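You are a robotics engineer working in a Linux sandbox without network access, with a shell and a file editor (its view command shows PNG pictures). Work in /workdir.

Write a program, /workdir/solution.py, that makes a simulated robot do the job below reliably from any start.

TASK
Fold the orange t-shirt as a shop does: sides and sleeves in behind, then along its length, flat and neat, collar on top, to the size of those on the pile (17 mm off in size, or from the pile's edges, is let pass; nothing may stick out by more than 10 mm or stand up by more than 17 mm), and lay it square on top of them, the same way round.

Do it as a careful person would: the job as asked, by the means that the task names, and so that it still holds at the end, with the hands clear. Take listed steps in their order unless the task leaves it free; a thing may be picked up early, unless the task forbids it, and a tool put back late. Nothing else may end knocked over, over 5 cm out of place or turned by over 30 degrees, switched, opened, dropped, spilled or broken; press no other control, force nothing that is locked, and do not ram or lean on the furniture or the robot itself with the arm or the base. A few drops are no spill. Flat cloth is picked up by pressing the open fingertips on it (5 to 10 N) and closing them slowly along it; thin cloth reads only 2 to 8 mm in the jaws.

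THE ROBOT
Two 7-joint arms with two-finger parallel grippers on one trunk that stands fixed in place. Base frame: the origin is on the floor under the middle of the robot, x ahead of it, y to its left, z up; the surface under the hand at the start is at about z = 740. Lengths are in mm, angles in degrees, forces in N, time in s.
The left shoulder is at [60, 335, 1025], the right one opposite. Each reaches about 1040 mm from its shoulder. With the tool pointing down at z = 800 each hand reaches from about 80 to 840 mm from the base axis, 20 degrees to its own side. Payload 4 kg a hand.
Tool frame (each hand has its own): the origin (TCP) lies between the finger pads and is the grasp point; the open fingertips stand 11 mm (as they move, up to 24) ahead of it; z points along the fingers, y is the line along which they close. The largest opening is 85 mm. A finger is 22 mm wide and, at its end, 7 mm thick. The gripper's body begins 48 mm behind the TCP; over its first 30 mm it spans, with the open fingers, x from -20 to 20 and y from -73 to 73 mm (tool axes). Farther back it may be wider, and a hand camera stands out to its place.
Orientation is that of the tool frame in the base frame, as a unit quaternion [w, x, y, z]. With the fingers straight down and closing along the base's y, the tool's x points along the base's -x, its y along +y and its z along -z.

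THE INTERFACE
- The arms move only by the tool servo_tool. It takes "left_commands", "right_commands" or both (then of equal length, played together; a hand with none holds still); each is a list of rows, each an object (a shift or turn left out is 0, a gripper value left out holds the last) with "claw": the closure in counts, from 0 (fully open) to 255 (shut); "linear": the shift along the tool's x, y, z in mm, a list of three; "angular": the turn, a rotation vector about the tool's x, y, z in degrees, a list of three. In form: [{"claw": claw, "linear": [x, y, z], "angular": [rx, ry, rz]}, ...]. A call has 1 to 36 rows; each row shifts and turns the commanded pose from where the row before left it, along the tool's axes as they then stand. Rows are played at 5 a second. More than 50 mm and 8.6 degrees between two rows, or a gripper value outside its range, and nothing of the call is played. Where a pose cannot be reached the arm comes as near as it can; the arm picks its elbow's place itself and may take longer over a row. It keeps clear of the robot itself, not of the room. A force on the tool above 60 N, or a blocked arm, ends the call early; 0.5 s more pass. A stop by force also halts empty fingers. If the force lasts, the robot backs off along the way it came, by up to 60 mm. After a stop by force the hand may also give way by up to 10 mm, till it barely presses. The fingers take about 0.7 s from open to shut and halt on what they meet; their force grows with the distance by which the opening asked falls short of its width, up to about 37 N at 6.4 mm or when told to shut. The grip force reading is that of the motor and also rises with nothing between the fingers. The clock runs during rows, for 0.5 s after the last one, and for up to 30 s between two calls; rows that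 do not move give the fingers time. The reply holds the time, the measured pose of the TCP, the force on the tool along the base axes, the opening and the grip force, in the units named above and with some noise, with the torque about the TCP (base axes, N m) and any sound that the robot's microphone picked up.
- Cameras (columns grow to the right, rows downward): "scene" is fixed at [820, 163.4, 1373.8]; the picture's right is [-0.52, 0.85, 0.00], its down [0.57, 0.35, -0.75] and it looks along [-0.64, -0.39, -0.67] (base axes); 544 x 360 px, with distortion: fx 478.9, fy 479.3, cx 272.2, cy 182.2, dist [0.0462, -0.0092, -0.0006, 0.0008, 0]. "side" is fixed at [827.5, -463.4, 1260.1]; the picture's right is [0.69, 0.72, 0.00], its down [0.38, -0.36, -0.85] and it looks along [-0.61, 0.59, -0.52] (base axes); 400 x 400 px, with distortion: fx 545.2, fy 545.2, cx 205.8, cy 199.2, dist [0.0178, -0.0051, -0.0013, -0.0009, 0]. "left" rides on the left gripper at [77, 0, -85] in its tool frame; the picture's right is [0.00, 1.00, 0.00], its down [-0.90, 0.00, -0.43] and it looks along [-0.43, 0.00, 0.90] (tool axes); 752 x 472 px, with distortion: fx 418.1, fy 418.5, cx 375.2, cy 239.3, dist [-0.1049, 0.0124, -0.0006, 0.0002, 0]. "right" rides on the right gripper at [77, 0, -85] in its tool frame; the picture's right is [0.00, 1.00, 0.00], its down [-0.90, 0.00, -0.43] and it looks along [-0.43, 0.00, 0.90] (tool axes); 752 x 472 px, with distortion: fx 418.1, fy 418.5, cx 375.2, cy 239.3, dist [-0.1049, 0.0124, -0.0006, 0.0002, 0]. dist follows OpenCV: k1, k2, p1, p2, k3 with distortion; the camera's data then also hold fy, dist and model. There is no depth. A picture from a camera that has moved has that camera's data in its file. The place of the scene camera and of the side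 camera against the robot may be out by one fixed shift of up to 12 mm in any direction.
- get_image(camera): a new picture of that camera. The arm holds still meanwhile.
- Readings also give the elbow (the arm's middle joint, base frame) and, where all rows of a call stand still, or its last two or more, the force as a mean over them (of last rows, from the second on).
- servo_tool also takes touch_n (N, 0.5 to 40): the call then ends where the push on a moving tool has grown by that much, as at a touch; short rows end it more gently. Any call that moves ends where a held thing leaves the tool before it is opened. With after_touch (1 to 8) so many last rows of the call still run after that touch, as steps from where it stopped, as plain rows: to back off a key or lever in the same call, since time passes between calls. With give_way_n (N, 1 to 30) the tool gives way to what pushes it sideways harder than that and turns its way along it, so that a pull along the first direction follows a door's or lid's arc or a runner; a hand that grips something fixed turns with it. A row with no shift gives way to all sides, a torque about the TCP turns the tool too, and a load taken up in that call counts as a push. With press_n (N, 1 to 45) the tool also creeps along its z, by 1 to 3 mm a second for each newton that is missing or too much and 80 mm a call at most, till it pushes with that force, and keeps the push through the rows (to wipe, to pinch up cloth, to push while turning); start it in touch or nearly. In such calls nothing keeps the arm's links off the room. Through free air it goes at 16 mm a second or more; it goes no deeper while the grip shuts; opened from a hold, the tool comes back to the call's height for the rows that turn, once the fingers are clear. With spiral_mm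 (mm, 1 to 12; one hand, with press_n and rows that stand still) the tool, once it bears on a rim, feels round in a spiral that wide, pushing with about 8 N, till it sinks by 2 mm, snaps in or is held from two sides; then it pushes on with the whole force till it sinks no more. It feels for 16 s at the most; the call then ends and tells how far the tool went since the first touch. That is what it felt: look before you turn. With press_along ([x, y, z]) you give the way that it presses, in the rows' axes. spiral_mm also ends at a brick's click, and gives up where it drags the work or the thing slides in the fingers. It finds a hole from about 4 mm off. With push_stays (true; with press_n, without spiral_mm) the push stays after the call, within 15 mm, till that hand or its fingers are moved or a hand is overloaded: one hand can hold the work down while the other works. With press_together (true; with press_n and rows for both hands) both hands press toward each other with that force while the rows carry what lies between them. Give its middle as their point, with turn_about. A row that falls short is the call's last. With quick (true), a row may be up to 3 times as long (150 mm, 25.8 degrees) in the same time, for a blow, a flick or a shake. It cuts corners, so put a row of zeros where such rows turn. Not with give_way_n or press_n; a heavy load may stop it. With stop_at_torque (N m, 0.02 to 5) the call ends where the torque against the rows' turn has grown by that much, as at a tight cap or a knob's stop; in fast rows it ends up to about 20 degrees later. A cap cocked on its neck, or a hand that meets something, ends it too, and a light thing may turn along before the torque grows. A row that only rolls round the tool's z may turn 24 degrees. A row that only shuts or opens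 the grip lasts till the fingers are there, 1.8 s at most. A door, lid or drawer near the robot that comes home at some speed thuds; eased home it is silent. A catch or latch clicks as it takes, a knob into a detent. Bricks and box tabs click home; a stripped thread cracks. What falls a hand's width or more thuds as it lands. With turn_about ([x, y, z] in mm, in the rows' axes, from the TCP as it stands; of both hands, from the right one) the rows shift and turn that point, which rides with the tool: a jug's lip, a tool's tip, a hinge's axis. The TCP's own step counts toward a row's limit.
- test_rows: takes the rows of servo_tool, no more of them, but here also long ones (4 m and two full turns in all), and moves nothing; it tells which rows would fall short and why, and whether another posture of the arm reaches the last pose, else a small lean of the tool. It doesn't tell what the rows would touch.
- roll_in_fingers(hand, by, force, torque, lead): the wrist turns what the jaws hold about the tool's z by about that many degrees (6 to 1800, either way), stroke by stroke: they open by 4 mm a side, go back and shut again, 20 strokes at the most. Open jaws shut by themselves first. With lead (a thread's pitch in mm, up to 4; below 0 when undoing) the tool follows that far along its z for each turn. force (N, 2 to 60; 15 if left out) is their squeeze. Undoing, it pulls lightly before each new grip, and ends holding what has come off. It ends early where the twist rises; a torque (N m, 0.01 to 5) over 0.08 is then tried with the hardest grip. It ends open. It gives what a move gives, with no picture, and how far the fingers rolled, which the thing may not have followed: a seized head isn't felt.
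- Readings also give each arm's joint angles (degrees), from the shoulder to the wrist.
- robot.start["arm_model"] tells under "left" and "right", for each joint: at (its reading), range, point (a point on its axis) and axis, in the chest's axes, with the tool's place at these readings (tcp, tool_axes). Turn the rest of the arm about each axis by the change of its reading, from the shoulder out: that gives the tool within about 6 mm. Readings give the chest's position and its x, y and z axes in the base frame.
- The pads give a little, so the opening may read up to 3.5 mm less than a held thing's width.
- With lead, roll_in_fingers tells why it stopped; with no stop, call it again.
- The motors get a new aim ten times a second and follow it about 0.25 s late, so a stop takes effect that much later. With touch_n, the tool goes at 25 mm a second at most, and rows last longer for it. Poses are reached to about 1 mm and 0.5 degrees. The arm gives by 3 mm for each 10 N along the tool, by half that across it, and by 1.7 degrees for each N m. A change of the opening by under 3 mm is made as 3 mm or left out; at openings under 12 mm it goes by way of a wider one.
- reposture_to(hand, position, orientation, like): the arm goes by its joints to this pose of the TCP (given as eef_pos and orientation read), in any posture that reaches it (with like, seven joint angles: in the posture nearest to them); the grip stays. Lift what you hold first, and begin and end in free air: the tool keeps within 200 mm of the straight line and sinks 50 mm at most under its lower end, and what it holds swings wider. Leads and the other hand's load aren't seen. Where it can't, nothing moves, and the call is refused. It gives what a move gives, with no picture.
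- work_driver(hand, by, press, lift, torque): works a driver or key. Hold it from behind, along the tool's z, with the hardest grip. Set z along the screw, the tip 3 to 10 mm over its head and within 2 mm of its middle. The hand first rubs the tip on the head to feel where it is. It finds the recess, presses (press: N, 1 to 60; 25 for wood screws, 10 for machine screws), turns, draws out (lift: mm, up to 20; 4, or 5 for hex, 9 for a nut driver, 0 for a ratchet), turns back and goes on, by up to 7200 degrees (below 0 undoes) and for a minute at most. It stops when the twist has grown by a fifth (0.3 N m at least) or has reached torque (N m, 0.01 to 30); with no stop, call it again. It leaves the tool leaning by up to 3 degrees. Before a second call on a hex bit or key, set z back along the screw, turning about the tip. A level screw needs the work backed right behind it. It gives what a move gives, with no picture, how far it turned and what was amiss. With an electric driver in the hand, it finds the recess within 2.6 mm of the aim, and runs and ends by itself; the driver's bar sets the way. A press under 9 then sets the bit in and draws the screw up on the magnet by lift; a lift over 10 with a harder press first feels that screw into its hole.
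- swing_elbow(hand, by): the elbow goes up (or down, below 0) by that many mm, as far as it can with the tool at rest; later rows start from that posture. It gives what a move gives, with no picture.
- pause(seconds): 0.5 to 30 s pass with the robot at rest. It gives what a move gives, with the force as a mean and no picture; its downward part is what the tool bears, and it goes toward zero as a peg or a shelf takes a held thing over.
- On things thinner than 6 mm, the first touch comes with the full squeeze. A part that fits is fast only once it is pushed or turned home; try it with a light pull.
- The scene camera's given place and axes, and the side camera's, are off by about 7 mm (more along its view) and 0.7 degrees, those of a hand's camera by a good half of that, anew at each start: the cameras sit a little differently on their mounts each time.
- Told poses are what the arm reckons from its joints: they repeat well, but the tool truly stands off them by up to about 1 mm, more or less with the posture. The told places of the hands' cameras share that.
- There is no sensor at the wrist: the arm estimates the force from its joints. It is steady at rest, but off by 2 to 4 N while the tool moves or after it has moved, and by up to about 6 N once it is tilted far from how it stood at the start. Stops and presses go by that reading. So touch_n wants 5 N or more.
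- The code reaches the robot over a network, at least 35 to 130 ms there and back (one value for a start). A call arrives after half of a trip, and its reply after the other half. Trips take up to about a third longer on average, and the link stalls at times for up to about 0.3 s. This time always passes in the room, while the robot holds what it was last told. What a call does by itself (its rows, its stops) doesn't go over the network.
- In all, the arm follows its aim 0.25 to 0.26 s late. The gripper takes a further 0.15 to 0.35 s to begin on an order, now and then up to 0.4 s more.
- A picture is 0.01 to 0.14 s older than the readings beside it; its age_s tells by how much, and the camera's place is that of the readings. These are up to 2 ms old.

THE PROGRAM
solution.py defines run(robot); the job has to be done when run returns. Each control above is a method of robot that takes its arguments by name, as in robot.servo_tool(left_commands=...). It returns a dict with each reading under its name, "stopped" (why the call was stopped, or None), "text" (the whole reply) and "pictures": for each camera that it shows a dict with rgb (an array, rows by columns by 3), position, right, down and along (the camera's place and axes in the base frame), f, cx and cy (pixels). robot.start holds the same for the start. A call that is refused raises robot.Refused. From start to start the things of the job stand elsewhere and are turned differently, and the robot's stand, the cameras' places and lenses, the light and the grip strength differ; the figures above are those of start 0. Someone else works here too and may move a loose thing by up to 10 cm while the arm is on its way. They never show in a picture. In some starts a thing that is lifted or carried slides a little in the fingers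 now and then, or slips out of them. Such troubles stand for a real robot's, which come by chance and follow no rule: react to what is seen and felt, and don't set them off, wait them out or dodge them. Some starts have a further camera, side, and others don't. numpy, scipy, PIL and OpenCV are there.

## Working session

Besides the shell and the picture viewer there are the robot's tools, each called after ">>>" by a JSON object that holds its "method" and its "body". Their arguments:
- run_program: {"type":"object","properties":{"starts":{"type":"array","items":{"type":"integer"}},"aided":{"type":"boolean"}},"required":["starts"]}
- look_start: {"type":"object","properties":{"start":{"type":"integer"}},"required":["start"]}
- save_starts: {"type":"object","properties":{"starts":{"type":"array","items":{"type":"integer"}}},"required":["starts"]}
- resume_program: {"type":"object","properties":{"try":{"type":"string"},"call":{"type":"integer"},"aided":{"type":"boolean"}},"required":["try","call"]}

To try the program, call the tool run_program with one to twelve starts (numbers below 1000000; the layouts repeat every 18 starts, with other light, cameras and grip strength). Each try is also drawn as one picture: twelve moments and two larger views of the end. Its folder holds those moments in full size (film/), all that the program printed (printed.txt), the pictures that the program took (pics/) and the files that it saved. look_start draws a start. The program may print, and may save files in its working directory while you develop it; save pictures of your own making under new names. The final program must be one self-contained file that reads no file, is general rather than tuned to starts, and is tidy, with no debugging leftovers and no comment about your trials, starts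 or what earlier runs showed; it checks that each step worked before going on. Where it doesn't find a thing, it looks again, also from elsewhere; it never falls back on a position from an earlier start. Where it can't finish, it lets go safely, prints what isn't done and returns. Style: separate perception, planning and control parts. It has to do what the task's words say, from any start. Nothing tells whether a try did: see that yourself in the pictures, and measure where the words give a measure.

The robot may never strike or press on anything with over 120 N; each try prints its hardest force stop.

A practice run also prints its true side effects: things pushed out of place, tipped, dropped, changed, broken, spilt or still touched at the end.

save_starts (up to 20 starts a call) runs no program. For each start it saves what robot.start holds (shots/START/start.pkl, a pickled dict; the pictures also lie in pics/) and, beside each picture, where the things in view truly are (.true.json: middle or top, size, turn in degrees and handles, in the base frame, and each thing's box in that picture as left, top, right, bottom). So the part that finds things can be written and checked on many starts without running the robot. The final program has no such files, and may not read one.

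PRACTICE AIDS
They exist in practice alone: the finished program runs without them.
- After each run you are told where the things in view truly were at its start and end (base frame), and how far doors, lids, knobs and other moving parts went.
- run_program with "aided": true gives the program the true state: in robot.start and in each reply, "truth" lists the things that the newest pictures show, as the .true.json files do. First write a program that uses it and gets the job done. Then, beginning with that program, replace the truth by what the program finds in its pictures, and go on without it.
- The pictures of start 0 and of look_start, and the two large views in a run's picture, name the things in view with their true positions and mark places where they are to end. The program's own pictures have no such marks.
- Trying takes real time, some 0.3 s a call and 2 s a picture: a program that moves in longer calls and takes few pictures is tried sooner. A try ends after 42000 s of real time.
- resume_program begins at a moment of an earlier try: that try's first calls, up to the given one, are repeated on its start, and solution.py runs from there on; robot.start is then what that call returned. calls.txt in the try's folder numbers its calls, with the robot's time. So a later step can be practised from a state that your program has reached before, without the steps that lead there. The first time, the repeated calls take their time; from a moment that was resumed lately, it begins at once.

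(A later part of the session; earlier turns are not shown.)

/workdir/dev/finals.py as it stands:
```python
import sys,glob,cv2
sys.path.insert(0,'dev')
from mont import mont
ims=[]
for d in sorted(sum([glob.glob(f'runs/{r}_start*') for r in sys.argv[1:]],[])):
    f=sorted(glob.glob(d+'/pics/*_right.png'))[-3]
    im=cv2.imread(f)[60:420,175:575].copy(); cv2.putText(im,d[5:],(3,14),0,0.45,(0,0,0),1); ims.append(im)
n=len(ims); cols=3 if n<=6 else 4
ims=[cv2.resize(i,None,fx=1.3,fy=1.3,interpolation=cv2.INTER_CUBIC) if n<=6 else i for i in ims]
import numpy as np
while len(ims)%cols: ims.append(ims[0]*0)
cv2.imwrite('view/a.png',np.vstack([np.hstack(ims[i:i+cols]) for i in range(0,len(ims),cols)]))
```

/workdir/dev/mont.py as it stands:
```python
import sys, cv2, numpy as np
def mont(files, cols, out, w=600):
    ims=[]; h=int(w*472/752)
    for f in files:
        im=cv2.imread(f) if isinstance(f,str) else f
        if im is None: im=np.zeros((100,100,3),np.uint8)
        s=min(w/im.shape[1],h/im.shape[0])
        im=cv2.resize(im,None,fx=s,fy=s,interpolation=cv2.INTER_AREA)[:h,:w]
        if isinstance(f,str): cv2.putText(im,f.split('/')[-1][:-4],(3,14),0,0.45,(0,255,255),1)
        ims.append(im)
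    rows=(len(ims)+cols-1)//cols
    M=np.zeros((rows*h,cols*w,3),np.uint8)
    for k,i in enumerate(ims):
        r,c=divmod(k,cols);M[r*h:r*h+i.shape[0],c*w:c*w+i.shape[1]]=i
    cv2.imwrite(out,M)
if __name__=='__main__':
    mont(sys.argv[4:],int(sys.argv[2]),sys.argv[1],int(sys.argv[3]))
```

View /workdir/view/a.png

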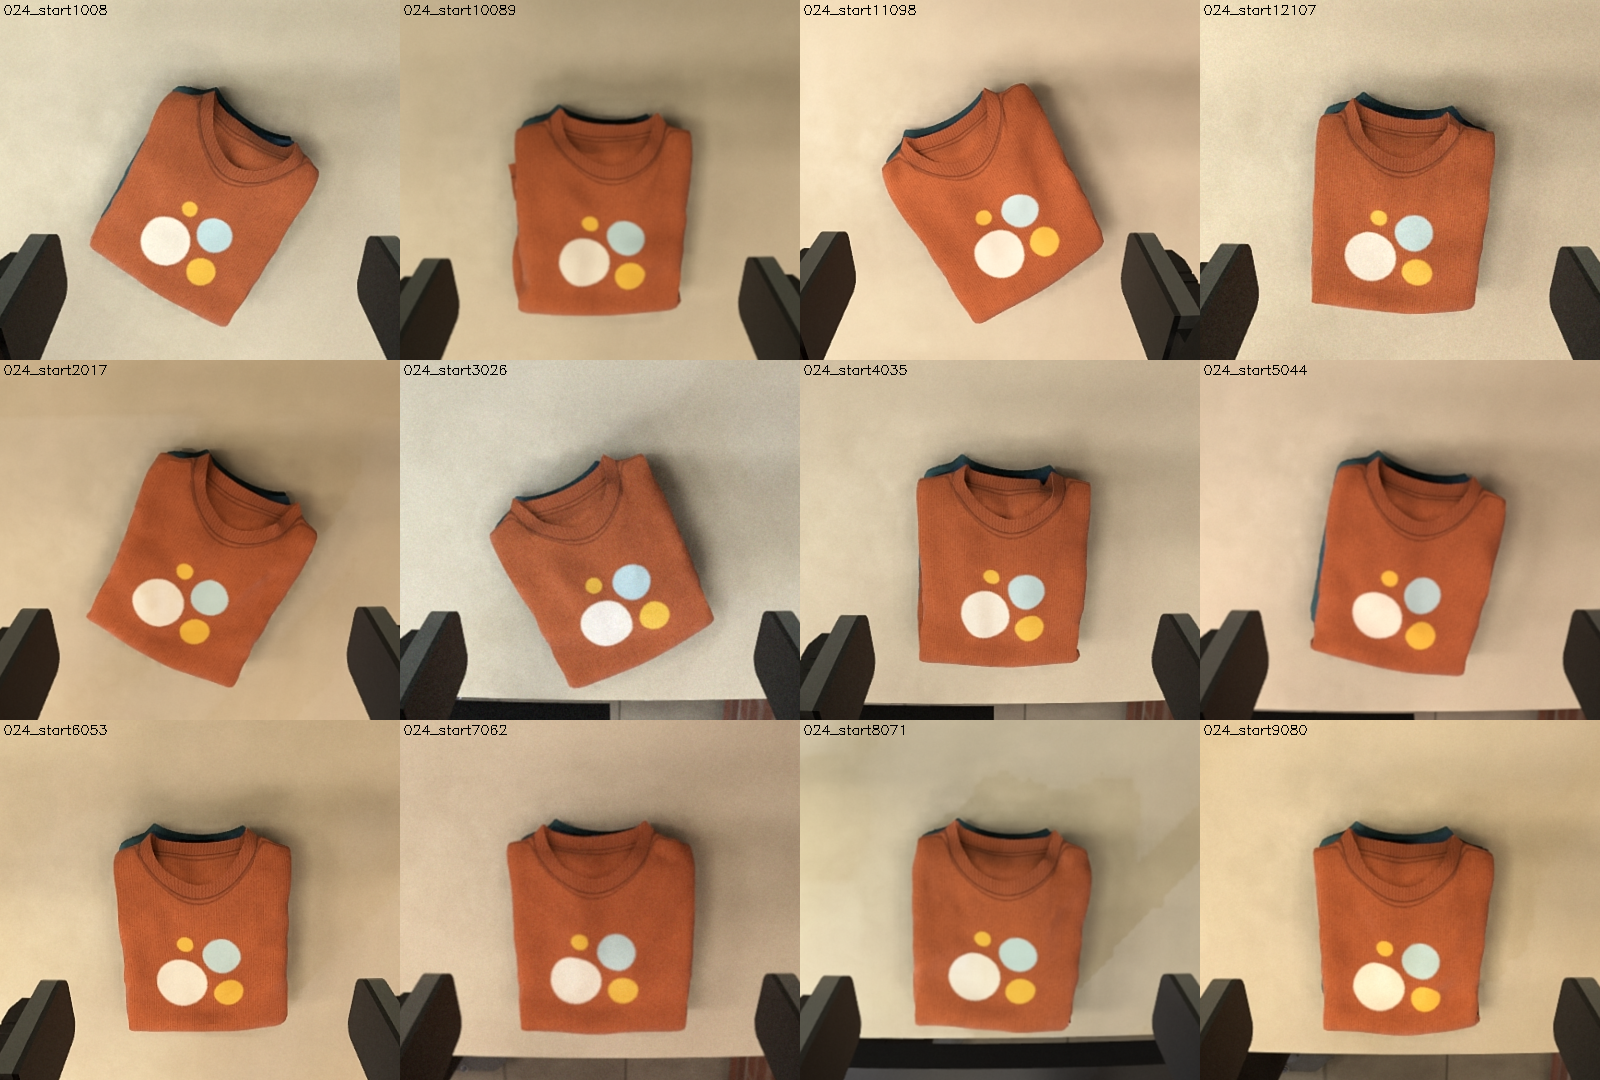

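View /workdir/view/b.png

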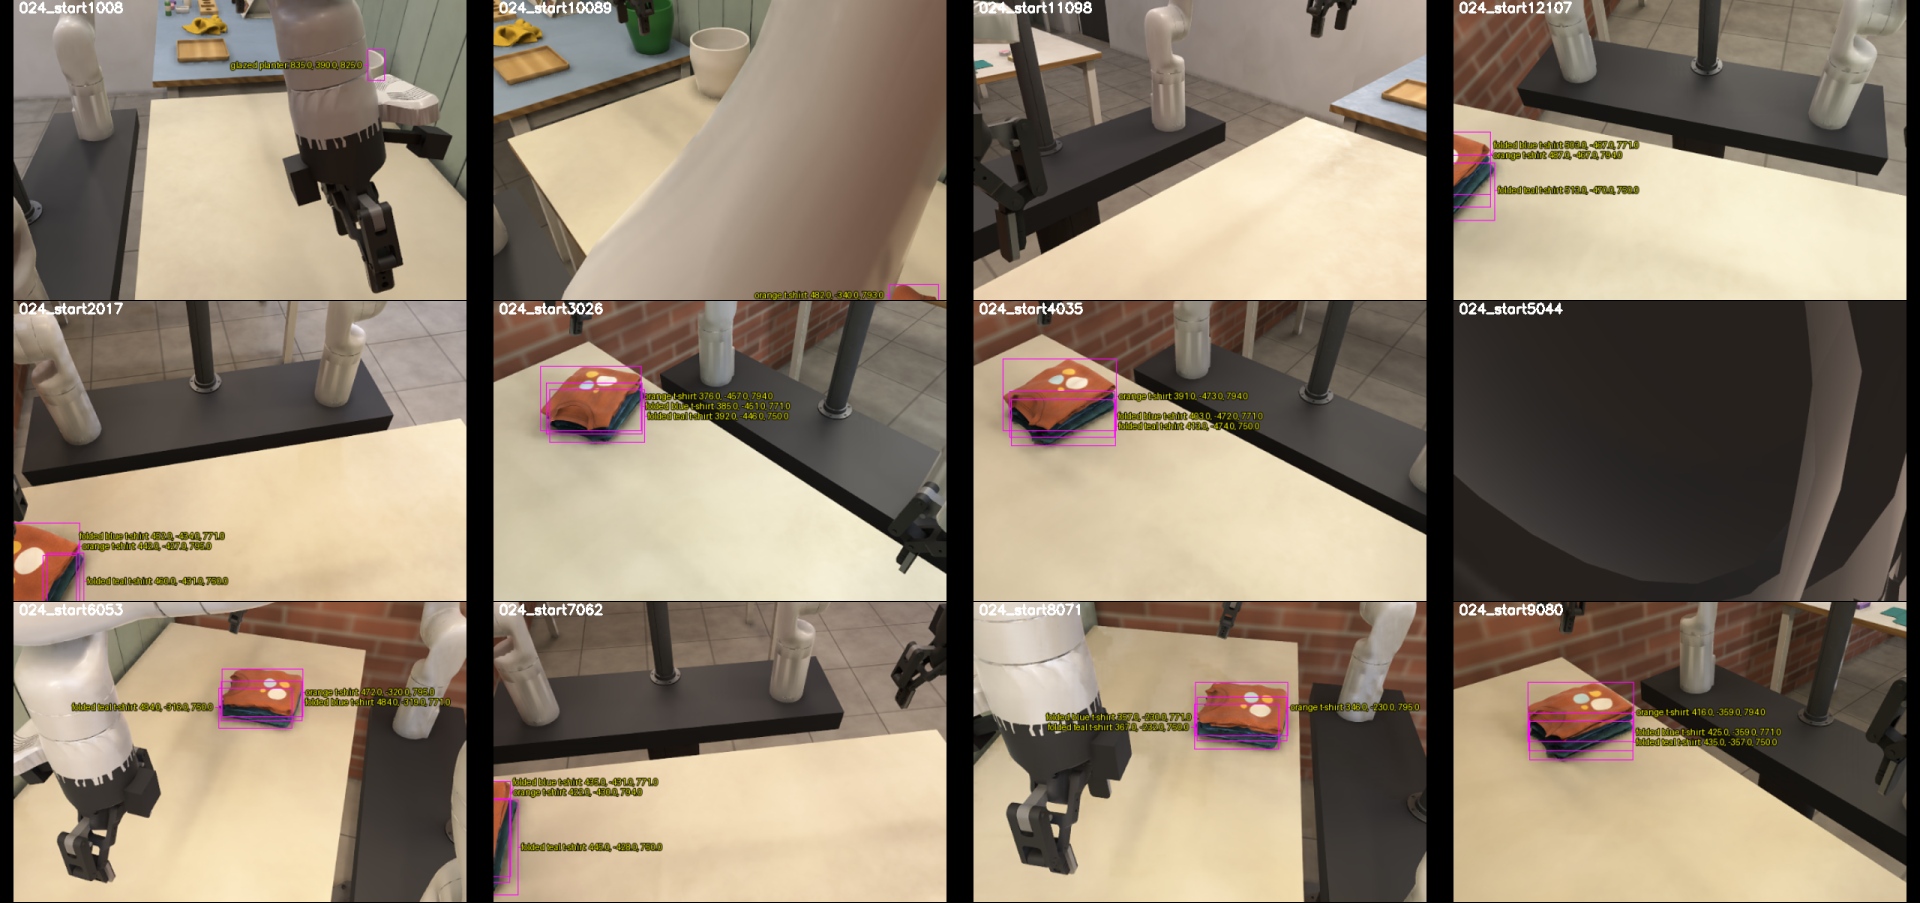

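>>> {"method": "run_program", "body": {"starts": [13116,14125,15134,16143,17152,18161,500016,600025,700016,800007,900016,999989]}}

```text
start 13116: the program ran to its end; ended at 245 s after 127 calls; force stops 0; side effects: none; picture: runs/025_start13116/film.png
truly, at the start (base frame, mm): orange t-shirt middle [501.0, 66.0, 742.0], its own corners (two of the hem, then the upper outer ends) [[254.0, -77.0, 742.0], [287.0, 254.0, 742.0], [641.0, 305.0, 743.0], [590.0, -197.0, 743.0]], the middle of its top edge [703.0, 45.0, 742.0], 100% lying open; folded blue t-shirt middle [410.0, -430.0, 771.0], turned -117.0 degrees; folded teal t-shirt middle [419.0, -426.0, 750.0], turned -120.0 degrees
truly, at the end (base frame, mm): orange t-shirt middle [404.0, -423.0, 795.0], its own corners (two of the hem, then the upper outer ends) [[501.0, -451.0, 794.0], [474.0, -503.0, 790.0], [411.0, -483.0, 790.0], [396.0, -477.0, 805.0]], the middle of its top edge [500.0, -464.0, 793.0], 25% lying open; folded blue t-shirt middle [411.0, -430.0, 771.0], turned -117.0 degrees; folded teal t-shirt middle [419.0, -426.0, 750.0], turned -120.0 degrees
The shirt measures 221 x 185 mm, the pile 220 x 179 mm. It is 8 mm off the edges, sticks out by 4 mm and stands up by 10 mm.
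The folded shirt lies on the pile.

start 14125: the program ran to its end; ended at 250 s after 126 calls; force stops 0; side effects: none; picture: runs/025_start14125/film.png
truly, at the start (base frame, mm): orange t-shirt middle [527.0, 83.0, 742.0], its own corners (two of the hem, then the upper outer ends) [[272.0, -44.0, 742.0], [325.0, 285.0, 742.0], [680.0, 314.0, 743.0], [600.0, -184.0, 743.0]], the middle of its top edge [727.0, 51.0, 742.0], 100% lying open; folded blue t-shirt middle [537.0, -481.0, 771.0], turned -61.0 degrees; folded teal t-shirt middle [543.0, -477.0, 750.0], turned -64.0 degrees
truly, at the end (base frame, mm): orange t-shirt middle [526.0, -489.0, 794.0], its own corners (two of the hem, then the upper outer ends) [[582.0, -426.0, 791.0], [604.0, -476.0, 791.0], [543.0, -431.0, 794.0], [575.0, -513.0, 801.0]], the middle of its top edge [620.0, -427.0, 783.0], 27% lying open; folded blue t-shirt middle [537.0, -481.0, 771.0], turned -61.0 degrees; folded teal t-shirt middle [543.0, -477.0, 750.0], turned -64.0 degrees
The shirt measures 228 x 187 mm, the pile 223 x 183 mm. It is 7 mm off the edges, sticks out by 3 mm and stands up by 6 mm.
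The folded shirt lies on the pile.

start 15134: the program ran to its end; ended at 266 s after 130 calls; force stops 0; side effects: none; picture: runs/025_start15134/film.png
truly, at the start (base frame, mm): orange t-shirt middle [515.0, 130.0, 742.0], its own corners (two of the hem, then the upper outer ends) [[323.0, -81.0, 742.0], [254.0, 245.0, 742.0], [575.0, 401.0, 743.0], [680.0, -93.0, 743.0]], the middle of its top edge [713.0, 172.0, 742.0], 100% lying open; folded blue t-shirt middle [414.0, -329.0, 771.0], turned -93.0 degrees; folded teal t-shirt middle [424.0, -329.0, 750.0], turned -96.0 degrees; glazed planter middle [835.0, 590.0, 825.0], turned -90.0 degrees
truly, at the end (base frame, mm): orange t-shirt middle [401.0, -328.0, 793.0], its own corners (two of the hem, then the upper outer ends) [[483.0, -307.0, 791.0], [483.0, -348.0, 791.0], [439.0, -350.0, 791.0], [432.0, -367.0, 795.0]], the middle of its top edge [512.0, -332.0, 783.0], 26% lying open; folded blue t-shirt middle [414.0, -329.0, 771.0], turned -93.0 degrees; folded teal t-shirt middle [424.0, -329.0, 750.0], turned -96.0 degrees
The shirt measures 231 x 185 mm, the pile 221 x 180 mm. It is 6 mm off the edges, sticks out by 3 mm and stands up by 10 mm.
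The folded shirt lies on the pile.

start 16143: the program ran to its end; ended at 250 s after 127 calls; force stops 0; side effects: none; picture: runs/025_start16143/film.png
truly, at the start (base frame, mm): orange t-shirt middle [518.0, -46.0, 742.0], its own corners (two of the hem, then the upper outer ends) [[304.0, -234.0, 742.0], [272.0, 97.0, 742.0], [608.0, 216.0, 743.0], [657.0, -286.0, 743.0]], the middle of its top edge [720.0, -27.0, 742.0], 100% lying open; folded blue t-shirt middle [465.0, -445.0, 771.0], turned -65.0 degrees; folded teal t-shirt middle [472.0, -439.0, 750.0], turned -67.0 degrees
truly, at the end (base frame, mm): orange t-shirt middle [454.0, -449.0, 794.0], its own corners (two of the hem, then the upper outer ends) [[515.0, -395.0, 790.0], [533.0, -434.0, 793.0], [470.0, -393.0, 801.0], [440.0, -393.0, 796.0]], the middle of its top edge [553.0, -396.0, 785.0], 26% lying open; folded blue t-shirt middle [465.0, -445.0, 771.0], turned -65.0 degrees; folded teal t-shirt middle [472.0, -439.0, 750.0], turned -67.0 degrees
The shirt measures 227 x 187 mm, the pile 222 x 182 mm. It is 5 mm off the edges, sticks out by 4 mm and stands up by 8 mm.
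The folded shirt lies on the pile.

start 17152: the program ran to its end; ended at 260 s after 130 calls; force stops 0; side effects: none; picture: runs/025_start17152/film.png
truly, at the start (base frame, mm): orange t-shirt middle [545.0, 121.0, 742.0], its own corners (two of the hem, then the upper outer ends) [[324.0, -58.0, 742.0], [304.0, 274.0, 742.0], [642.0, 379.0, 743.0], [675.0, -123.0, 743.0]], the middle of its top edge [747.0, 134.0, 742.0], 100% lying open; glazed planter middle [885.0, 590.0, 825.0], turned -90.0 degrees; folded blue t-shirt middle [545.0, -359.0, 771.0], turned -112.0 degrees; folded teal t-shirt middle [555.0, -355.0, 750.0], turned -114.0 degrees
truly, at the end (base frame, mm): orange t-shirt middle [536.0, -353.0, 795.0], its own corners (two of the hem, then the upper outer ends) [[621.0, -364.0, 792.0], [605.0, -394.0, 791.0], [550.0, -393.0, 790.0], [546.0, -406.0, 796.0]], the middle of its top edge [640.0, -391.0, 783.0], 25% lying open; folded blue t-shirt middle [547.0, -355.0, 771.0], turned -112.0 degrees; folded teal t-shirt middle [556.0, -352.0, 750.0], turned -114.0 degrees
The shirt measures 229 x 181 mm, the pile 221 x 180 mm. It is 5 mm off the edges, sticks out by 4 mm and stands up by 7 mm.
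The folded shirt lies on the pile.

start 18161: the program ran to its end; ended at 244 s after 129 calls; force stops 0; side effects: none; picture: runs/025_start18161/film.png
truly, at the start (base frame, mm): orange t-shirt middle [536.0, 105.0, 742.0], its own corners (two of the hem, then the upper outer ends) [[326.0, -88.0, 742.0], [286.0, 243.0, 742.0], [620.0, 369.0, 743.0], [680.0, -132.0, 743.0]], the middle of its top edge [737.0, 129.0, 742.0], 100% lying open; folded blue t-shirt middle [437.0, -347.0, 771.0], turned -110.0 degrees; folded teal t-shirt middle [446.0, -344.0, 750.0], turned -113.0 degrees
truly, at the end (base frame, mm): orange t-shirt middle [425.0, -342.0, 794.0], its own corners (two of the hem, then the upper outer ends) [[511.0, -344.0, 793.0], [497.0, -385.0, 791.0], [479.0, -354.0, 786.0], [440.0, -399.0, 798.0]], the middle of its top edge [535.0, -370.0, 783.0], 26% lying open; folded blue t-shirt middle [437.0, -347.0, 771.0], turned -110.0 degrees; folded teal t-shirt middle [446.0, -344.0, 750.0], turned -113.0 degrees
The shirt measures 228 x 188 mm, the pile 222 x 180 mm. It is 7 mm off the edges, sticks out by 3 mm and stands up by 7 mm.
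The folded shirt lies on the pile.

start 500016: the program ran to its end; ended at 256 s after 128 calls; force stops 0; side effects: none; picture: runs/025_start500016/film.png
truly, at the start (base frame, mm): orange t-shirt middle [501.0, 65.0, 742.0], its own corners (two of the hem, then the upper outer ends) [[254.0, -77.0, 742.0], [288.0, 254.0, 742.0], [641.0, 305.0, 743.0], [590.0, -197.0, 743.0]], the middle of its top edge [703.0, 45.0, 742.0], 100% lying open; folded blue t-shirt middle [410.0, -430.0, 771.0], turned -117.0 degrees; folded teal t-shirt middle [419.0, -426.0, 750.0], turned -120.0 degrees
truly, at the end (base frame, mm): orange t-shirt middle [399.0, -428.0, 794.0], its own corners (two of the hem, then the upper outer ends) [[490.0, -442.0, 793.0], [469.0, -481.0, 796.0], [449.0, -439.0, 788.0], [398.0, -481.0, 797.0]], the middle of its top edge [496.0, -469.0, 783.0], 26% lying open; folded blue t-shirt middle [411.0, -429.0, 771.0], turned -117.0 degrees; folded teal t-shirt middle [419.0, -426.0, 750.0], turned -119.0 degrees
The shirt measures 225 x 186 mm, the pile 221 x 180 mm. It is 5 mm off the edges, sticks out by 2 mm and stands up by 8 mm.
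The folded shirt lies on the pile.

start 600025: the program ran to its end; ended at 249 s after 127 calls; force stops 0; side effects: none; picture: runs/025_start600025/film.png
truly, at the start (base frame, mm): orange t-shirt middle [527.0, 83.0, 742.0], its own corners (two of the hem, then the upper outer ends) [[272.0, -44.0, 742.0], [325.0, 285.0, 742.0], [680.0, 314.0, 743.0], [600.0, -184.0, 743.0]], the middle of its top edge [727.0, 51.0, 742.0], 100% lying open; folded blue t-shirt middle [537.0, -481.0, 771.0], turned -61.0 degrees; folded teal t-shirt middle [543.0, -477.0, 750.0], turned -64.0 degrees
truly, at the end (base frame, mm): orange t-shirt middle [527.0, -486.0, 793.0], its own corners (two of the hem, then the upper outer ends) [[589.0, -425.0, 792.0], [605.0, -460.0, 791.0], [534.0, -428.0, 791.0], [578.0, -516.0, 795.0]], the middle of its top edge [622.0, -432.0, 783.0], 27% lying open; folded blue t-shirt middle [537.0, -481.0, 771.0], turned -61.0 degrees; folded teal t-shirt middle [543.0, -477.0, 750.0], turned -64.0 degrees
The shirt measures 228 x 193 mm, the pile 221 x 182 mm. It is 6 mm off the edges, sticks out by 4 mm and stands up by 8 mm.
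The folded shirt lies on the pile.

start 700016: the program ran to its end; ended at 264 s after 130 calls; force stops 0; side effects: none; picture: runs/025_start700016/film.png
truly, at the start (base frame, mm): orange t-shirt middle [515.0, 130.0, 742.0], its own corners (two of the hem, then the upper outer ends) [[323.0, -81.0, 742.0], [254.0, 245.0, 742.0], [575.0, 401.0, 743.0], [680.0, -93.0, 743.0]], the middle of its top edge [713.0, 172.0, 742.0], 100% lying open; folded blue t-shirt middle [414.0, -329.0, 771.0], turned -93.0 degrees; folded teal t-shirt middle [424.0, -329.0, 750.0], turned -96.0 degrees
truly, at the end (base frame, mm): orange t-shirt middle [404.0, -328.0, 793.0], its own corners (two of the hem, then the upper outer ends) [[494.0, -311.0, 792.0], [484.0, -356.0, 791.0], [458.0, -323.0, 787.0], [430.0, -373.0, 796.0]], the middle of its top edge [512.0, -324.0, 783.0], 26% lying open; folded blue t-shirt middle [414.0, -329.0, 771.0], turned -93.0 degrees; folded teal t-shirt middle [424.0, -329.0, 750.0], turned -96.0 degrees
The shirt measures 227 x 190 mm, the pile 223 x 182 mm. It is 5 mm off the edges, sticks out by 3 mm and stands up by 6 mm.
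The folded shirt lies on the pile.

start 800007: the program ran to its end; ended at 252 s after 129 calls; force stops 0; side effects: none; picture: runs/025_start800007/film.png
truly, at the start (base frame, mm): orange t-shirt middle [518.0, -46.0, 742.0], its own corners (two of the hem, then the upper outer ends) [[304.0, -234.0, 742.0], [272.0, 97.0, 742.0], [608.0, 216.0, 743.0], [657.0, -286.0, 743.0]], the middle of its top edge [720.0, -27.0, 742.0], 100% lying open; folded blue t-shirt middle [465.0, -445.0, 771.0], turned -65.0 degrees; folded teal t-shirt middle [472.0, -439.0, 750.0], turned -67.0 degrees
truly, at the end (base frame, mm): orange t-shirt middle [455.0, -448.0, 793.0], its own corners (two of the hem, then the upper outer ends) [[524.0, -387.0, 792.0], [544.0, -427.0, 792.0], [457.0, -402.0, 803.0], [453.0, -392.0, 791.0]], the middle of its top edge [552.0, -401.0, 783.0], 27% lying open; folded blue t-shirt middle [465.0, -445.0, 771.0], turned -65.0 degrees; folded teal t-shirt middle [472.0, -439.0, 750.0], turned -67.0 degrees; glazed planter middle [835.0, 440.0, 825.0], turned -90.0 degrees
The shirt measures 226 x 186 mm, the pile 221 x 181 mm. It is 6 mm off the edges, sticks out by 2 mm and stands up by 10 mm.
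The folded shirt lies on the pile.

start 900016: the program ran to its end; ended at 254 s after 131 calls; force stops 0; side effects: none; picture: runs/025_start900016/film.png
truly, at the start (base frame, mm): orange t-shirt middle [545.0, 121.0, 742.0], its own corners (two of the hem, then the upper outer ends) [[324.0, -59.0, 742.0], [304.0, 274.0, 742.0], [642.0, 379.0, 743.0], [675.0, -124.0, 743.0]], the middle of its top edge [747.0, 134.0, 742.0], 100% lying open; glazed planter middle [885.0, 590.0, 825.0], turned -90.0 degrees; folded blue t-shirt middle [545.0, -359.0, 771.0], turned -112.0 degrees
truly, at the end (base frame, mm): orange t-shirt middle [540.0, -354.0, 795.0], its own corners (two of the hem, then the upper outer ends) [[627.0, -372.0, 798.0], [611.0, -406.0, 792.0], [571.0, -384.0, 789.0], [544.0, -407.0, 794.0]], the middle of its top edge [637.0, -387.0, 785.0], 24% lying open; folded blue t-shirt middle [545.0, -359.0, 771.0], turned -112.0 degrees; folded teal t-shirt middle [555.0, -355.0, 750.0], turned -114.0 degrees
The shirt measures 222 x 182 mm, the pile 223 x 181 mm. It is 3 mm off the edges, sticks out by 4 mm and stands up by 7 mm.
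The folded shirt lies on the pile.

start 999989: the program ran to its end; ended at 249 s after 126 calls; force stops 0; side effects: none; picture: runs/025_start999989/film.png
truly, at the start (base frame, mm): orange t-shirt middle [536.0, 105.0, 742.0], its own corners (two of the hem, then the upper outer ends) [[326.0, -88.0, 742.0], [286.0, 243.0, 742.0], [620.0, 369.0, 743.0], [680.0, -132.0, 743.0]], the middle of its top edge [737.0, 129.0, 742.0], 100% lying open; folded blue t-shirt middle [437.0, -347.0, 771.0], turned -110.0 degrees; folded teal t-shirt middle [446.0, -344.0, 750.0], turned -113.0 degrees
truly, at the end (base frame, mm): orange t-shirt middle [424.0, -343.0, 793.0], its own corners (two of the hem, then the upper outer ends) [[514.0, -349.0, 792.0], [495.0, -387.0, 792.0], [474.0, -312.0, 794.0], [428.0, -400.0, 795.0]], the middle of its top edge [530.0, -371.0, 783.0], 26% lying open; folded blue t-shirt middle [437.0, -347.0, 771.0], turned -110.0 degrees; folded teal t-shirt middle [446.0, -344.0, 750.0], turned -113.0 degrees
The shirt measures 227 x 186 mm, the pile 222 x 181 mm. It is 5 mm off the edges, sticks out by 2 mm and stands up by 10 mm.
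The folded shirt lies on the pile.
```

```bash
cd /workdir; python3 dev/finals.py 025; cmp solution.py dev/solution_024.py && echo same; grep -c Setback runs/02[45]*/printed.txt | grep -v ':0'; cat runs/02[45]*/printed.txt | python3 -c "
import sys,re,numpy as np
A=np.array([list(map(int,re.findall(r'\d+',l))) for l in sys.stdin if 'measures' in l])
print(len(A),'size off',np.abs(A[:,:2]-A[:,2:4]).max(0),'edges/stick/bump',A[:,4:].max(0))"; grep -n '#' solution.py | cut -c1-160; tail -14 solution.py
```

```text
same
24 size off [11 13] edges/stick/bump [ 8  7 11]
21:CLEAR = TABLE + 190     # a height at which the hands pass over everything that they handle
22:TIP = 24.0              # shut fingertips, ahead of the TCP
23:WRIST = 309.5           # wrist joint, behind the TCP
24:REACH = (272.0, 717.0)  # from shoulder to wrist
28:# ================================================================ geometry
165:# ================================================================ perception
167:# A first guess at half of a t-shirt's outline (u, v): hem corner, armpit, bottom and top of the cuff,
168:# shoulder, foot and point of the neckband, and the neckline. Size and shape are fitted to the pictures.
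474:# ================================================================ planning
476:SIDE_BITE, SHOULDER_BITE, TOW_BITE, CARRY_BITE = 26.0, 36.0, 36.0, 36.0  # from the edge to the inner finger
477:CARRY_TILT = 30.0  # outward lean of the hands that carry the folded shirt
478:CARRY_SLACK = 12.0  # how far each of them comes in to let it sag
480:TAUT = {'left': 2.0, 'right': 6.0}  # how far they go out to lay it down; the left one keeps it in place
560:    for width, ordered in zip(widths, widths[1:]):  # the jaws are ordered a row early, as they start late
665:    loop = 13.0  # what the fold's round and the pinch take up
799:# ================================================================ control
801:ROWS_PER_CALL = 12  # the controller may break long calls off
849:        self.sunk = dict.fromkeys(HANDS, 0.0)  # how far a press has left the aim ahead of the hand
990:# ================================================================ the job
1005:        self.table = TABLE  # as the arms feel it
1015:    # ---- looking
1023:        if self.arms.pose('left').tip[1] < -100:  # the left arm reaches across the right one: it leaves first
1063:    # ---- steps
1106:        self.arms.swing_elbows(25, 10)  # one hand is to pass under the other arm
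1263:    # ---- mishaps
        return self.pile_top if over_pile else TABLE


def run(robot):
    job = Job(robot)
    steps = job.steps()
    for index, (_, step) in enumerate(steps):
        try:
            step()
        except (Failure, Setback, robot.Refused) as trouble:
            job.put_down()
            print(f'Stopped: {trouble}. Not done: ' + '; '.join(name for name, _ in steps[index:]) + '.')
            return
    print('The folded shirt lies on the pile.')
```

View /workdir/view/a.png

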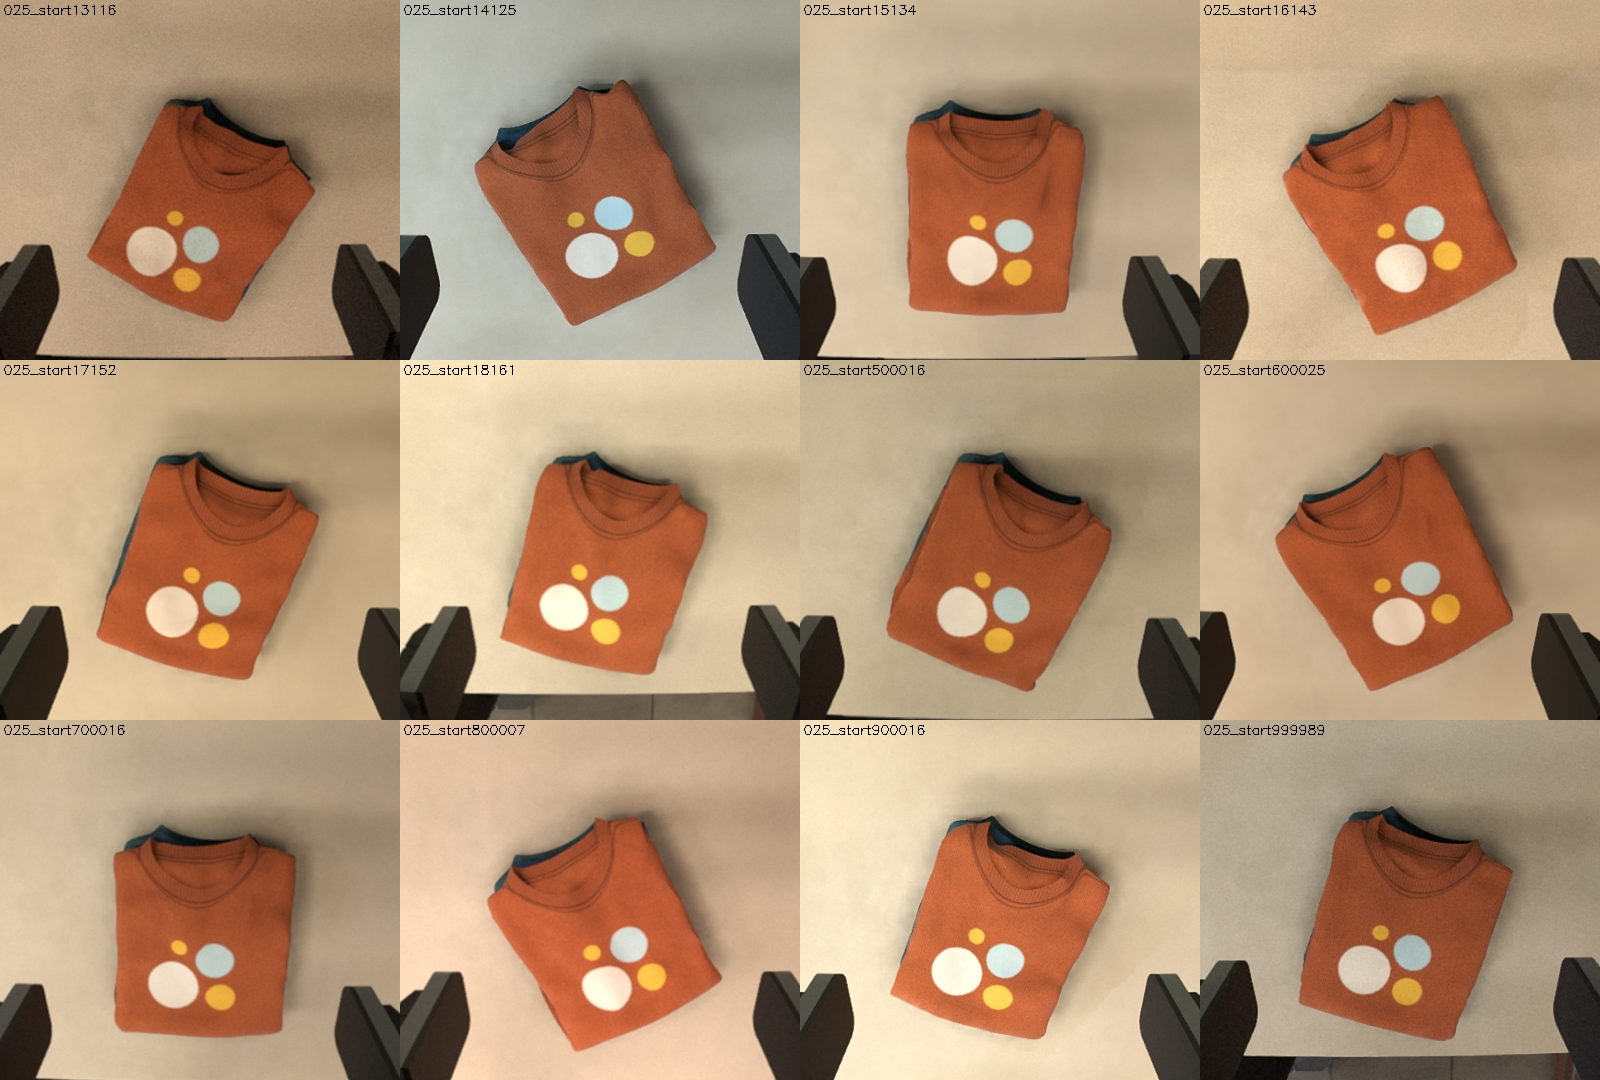

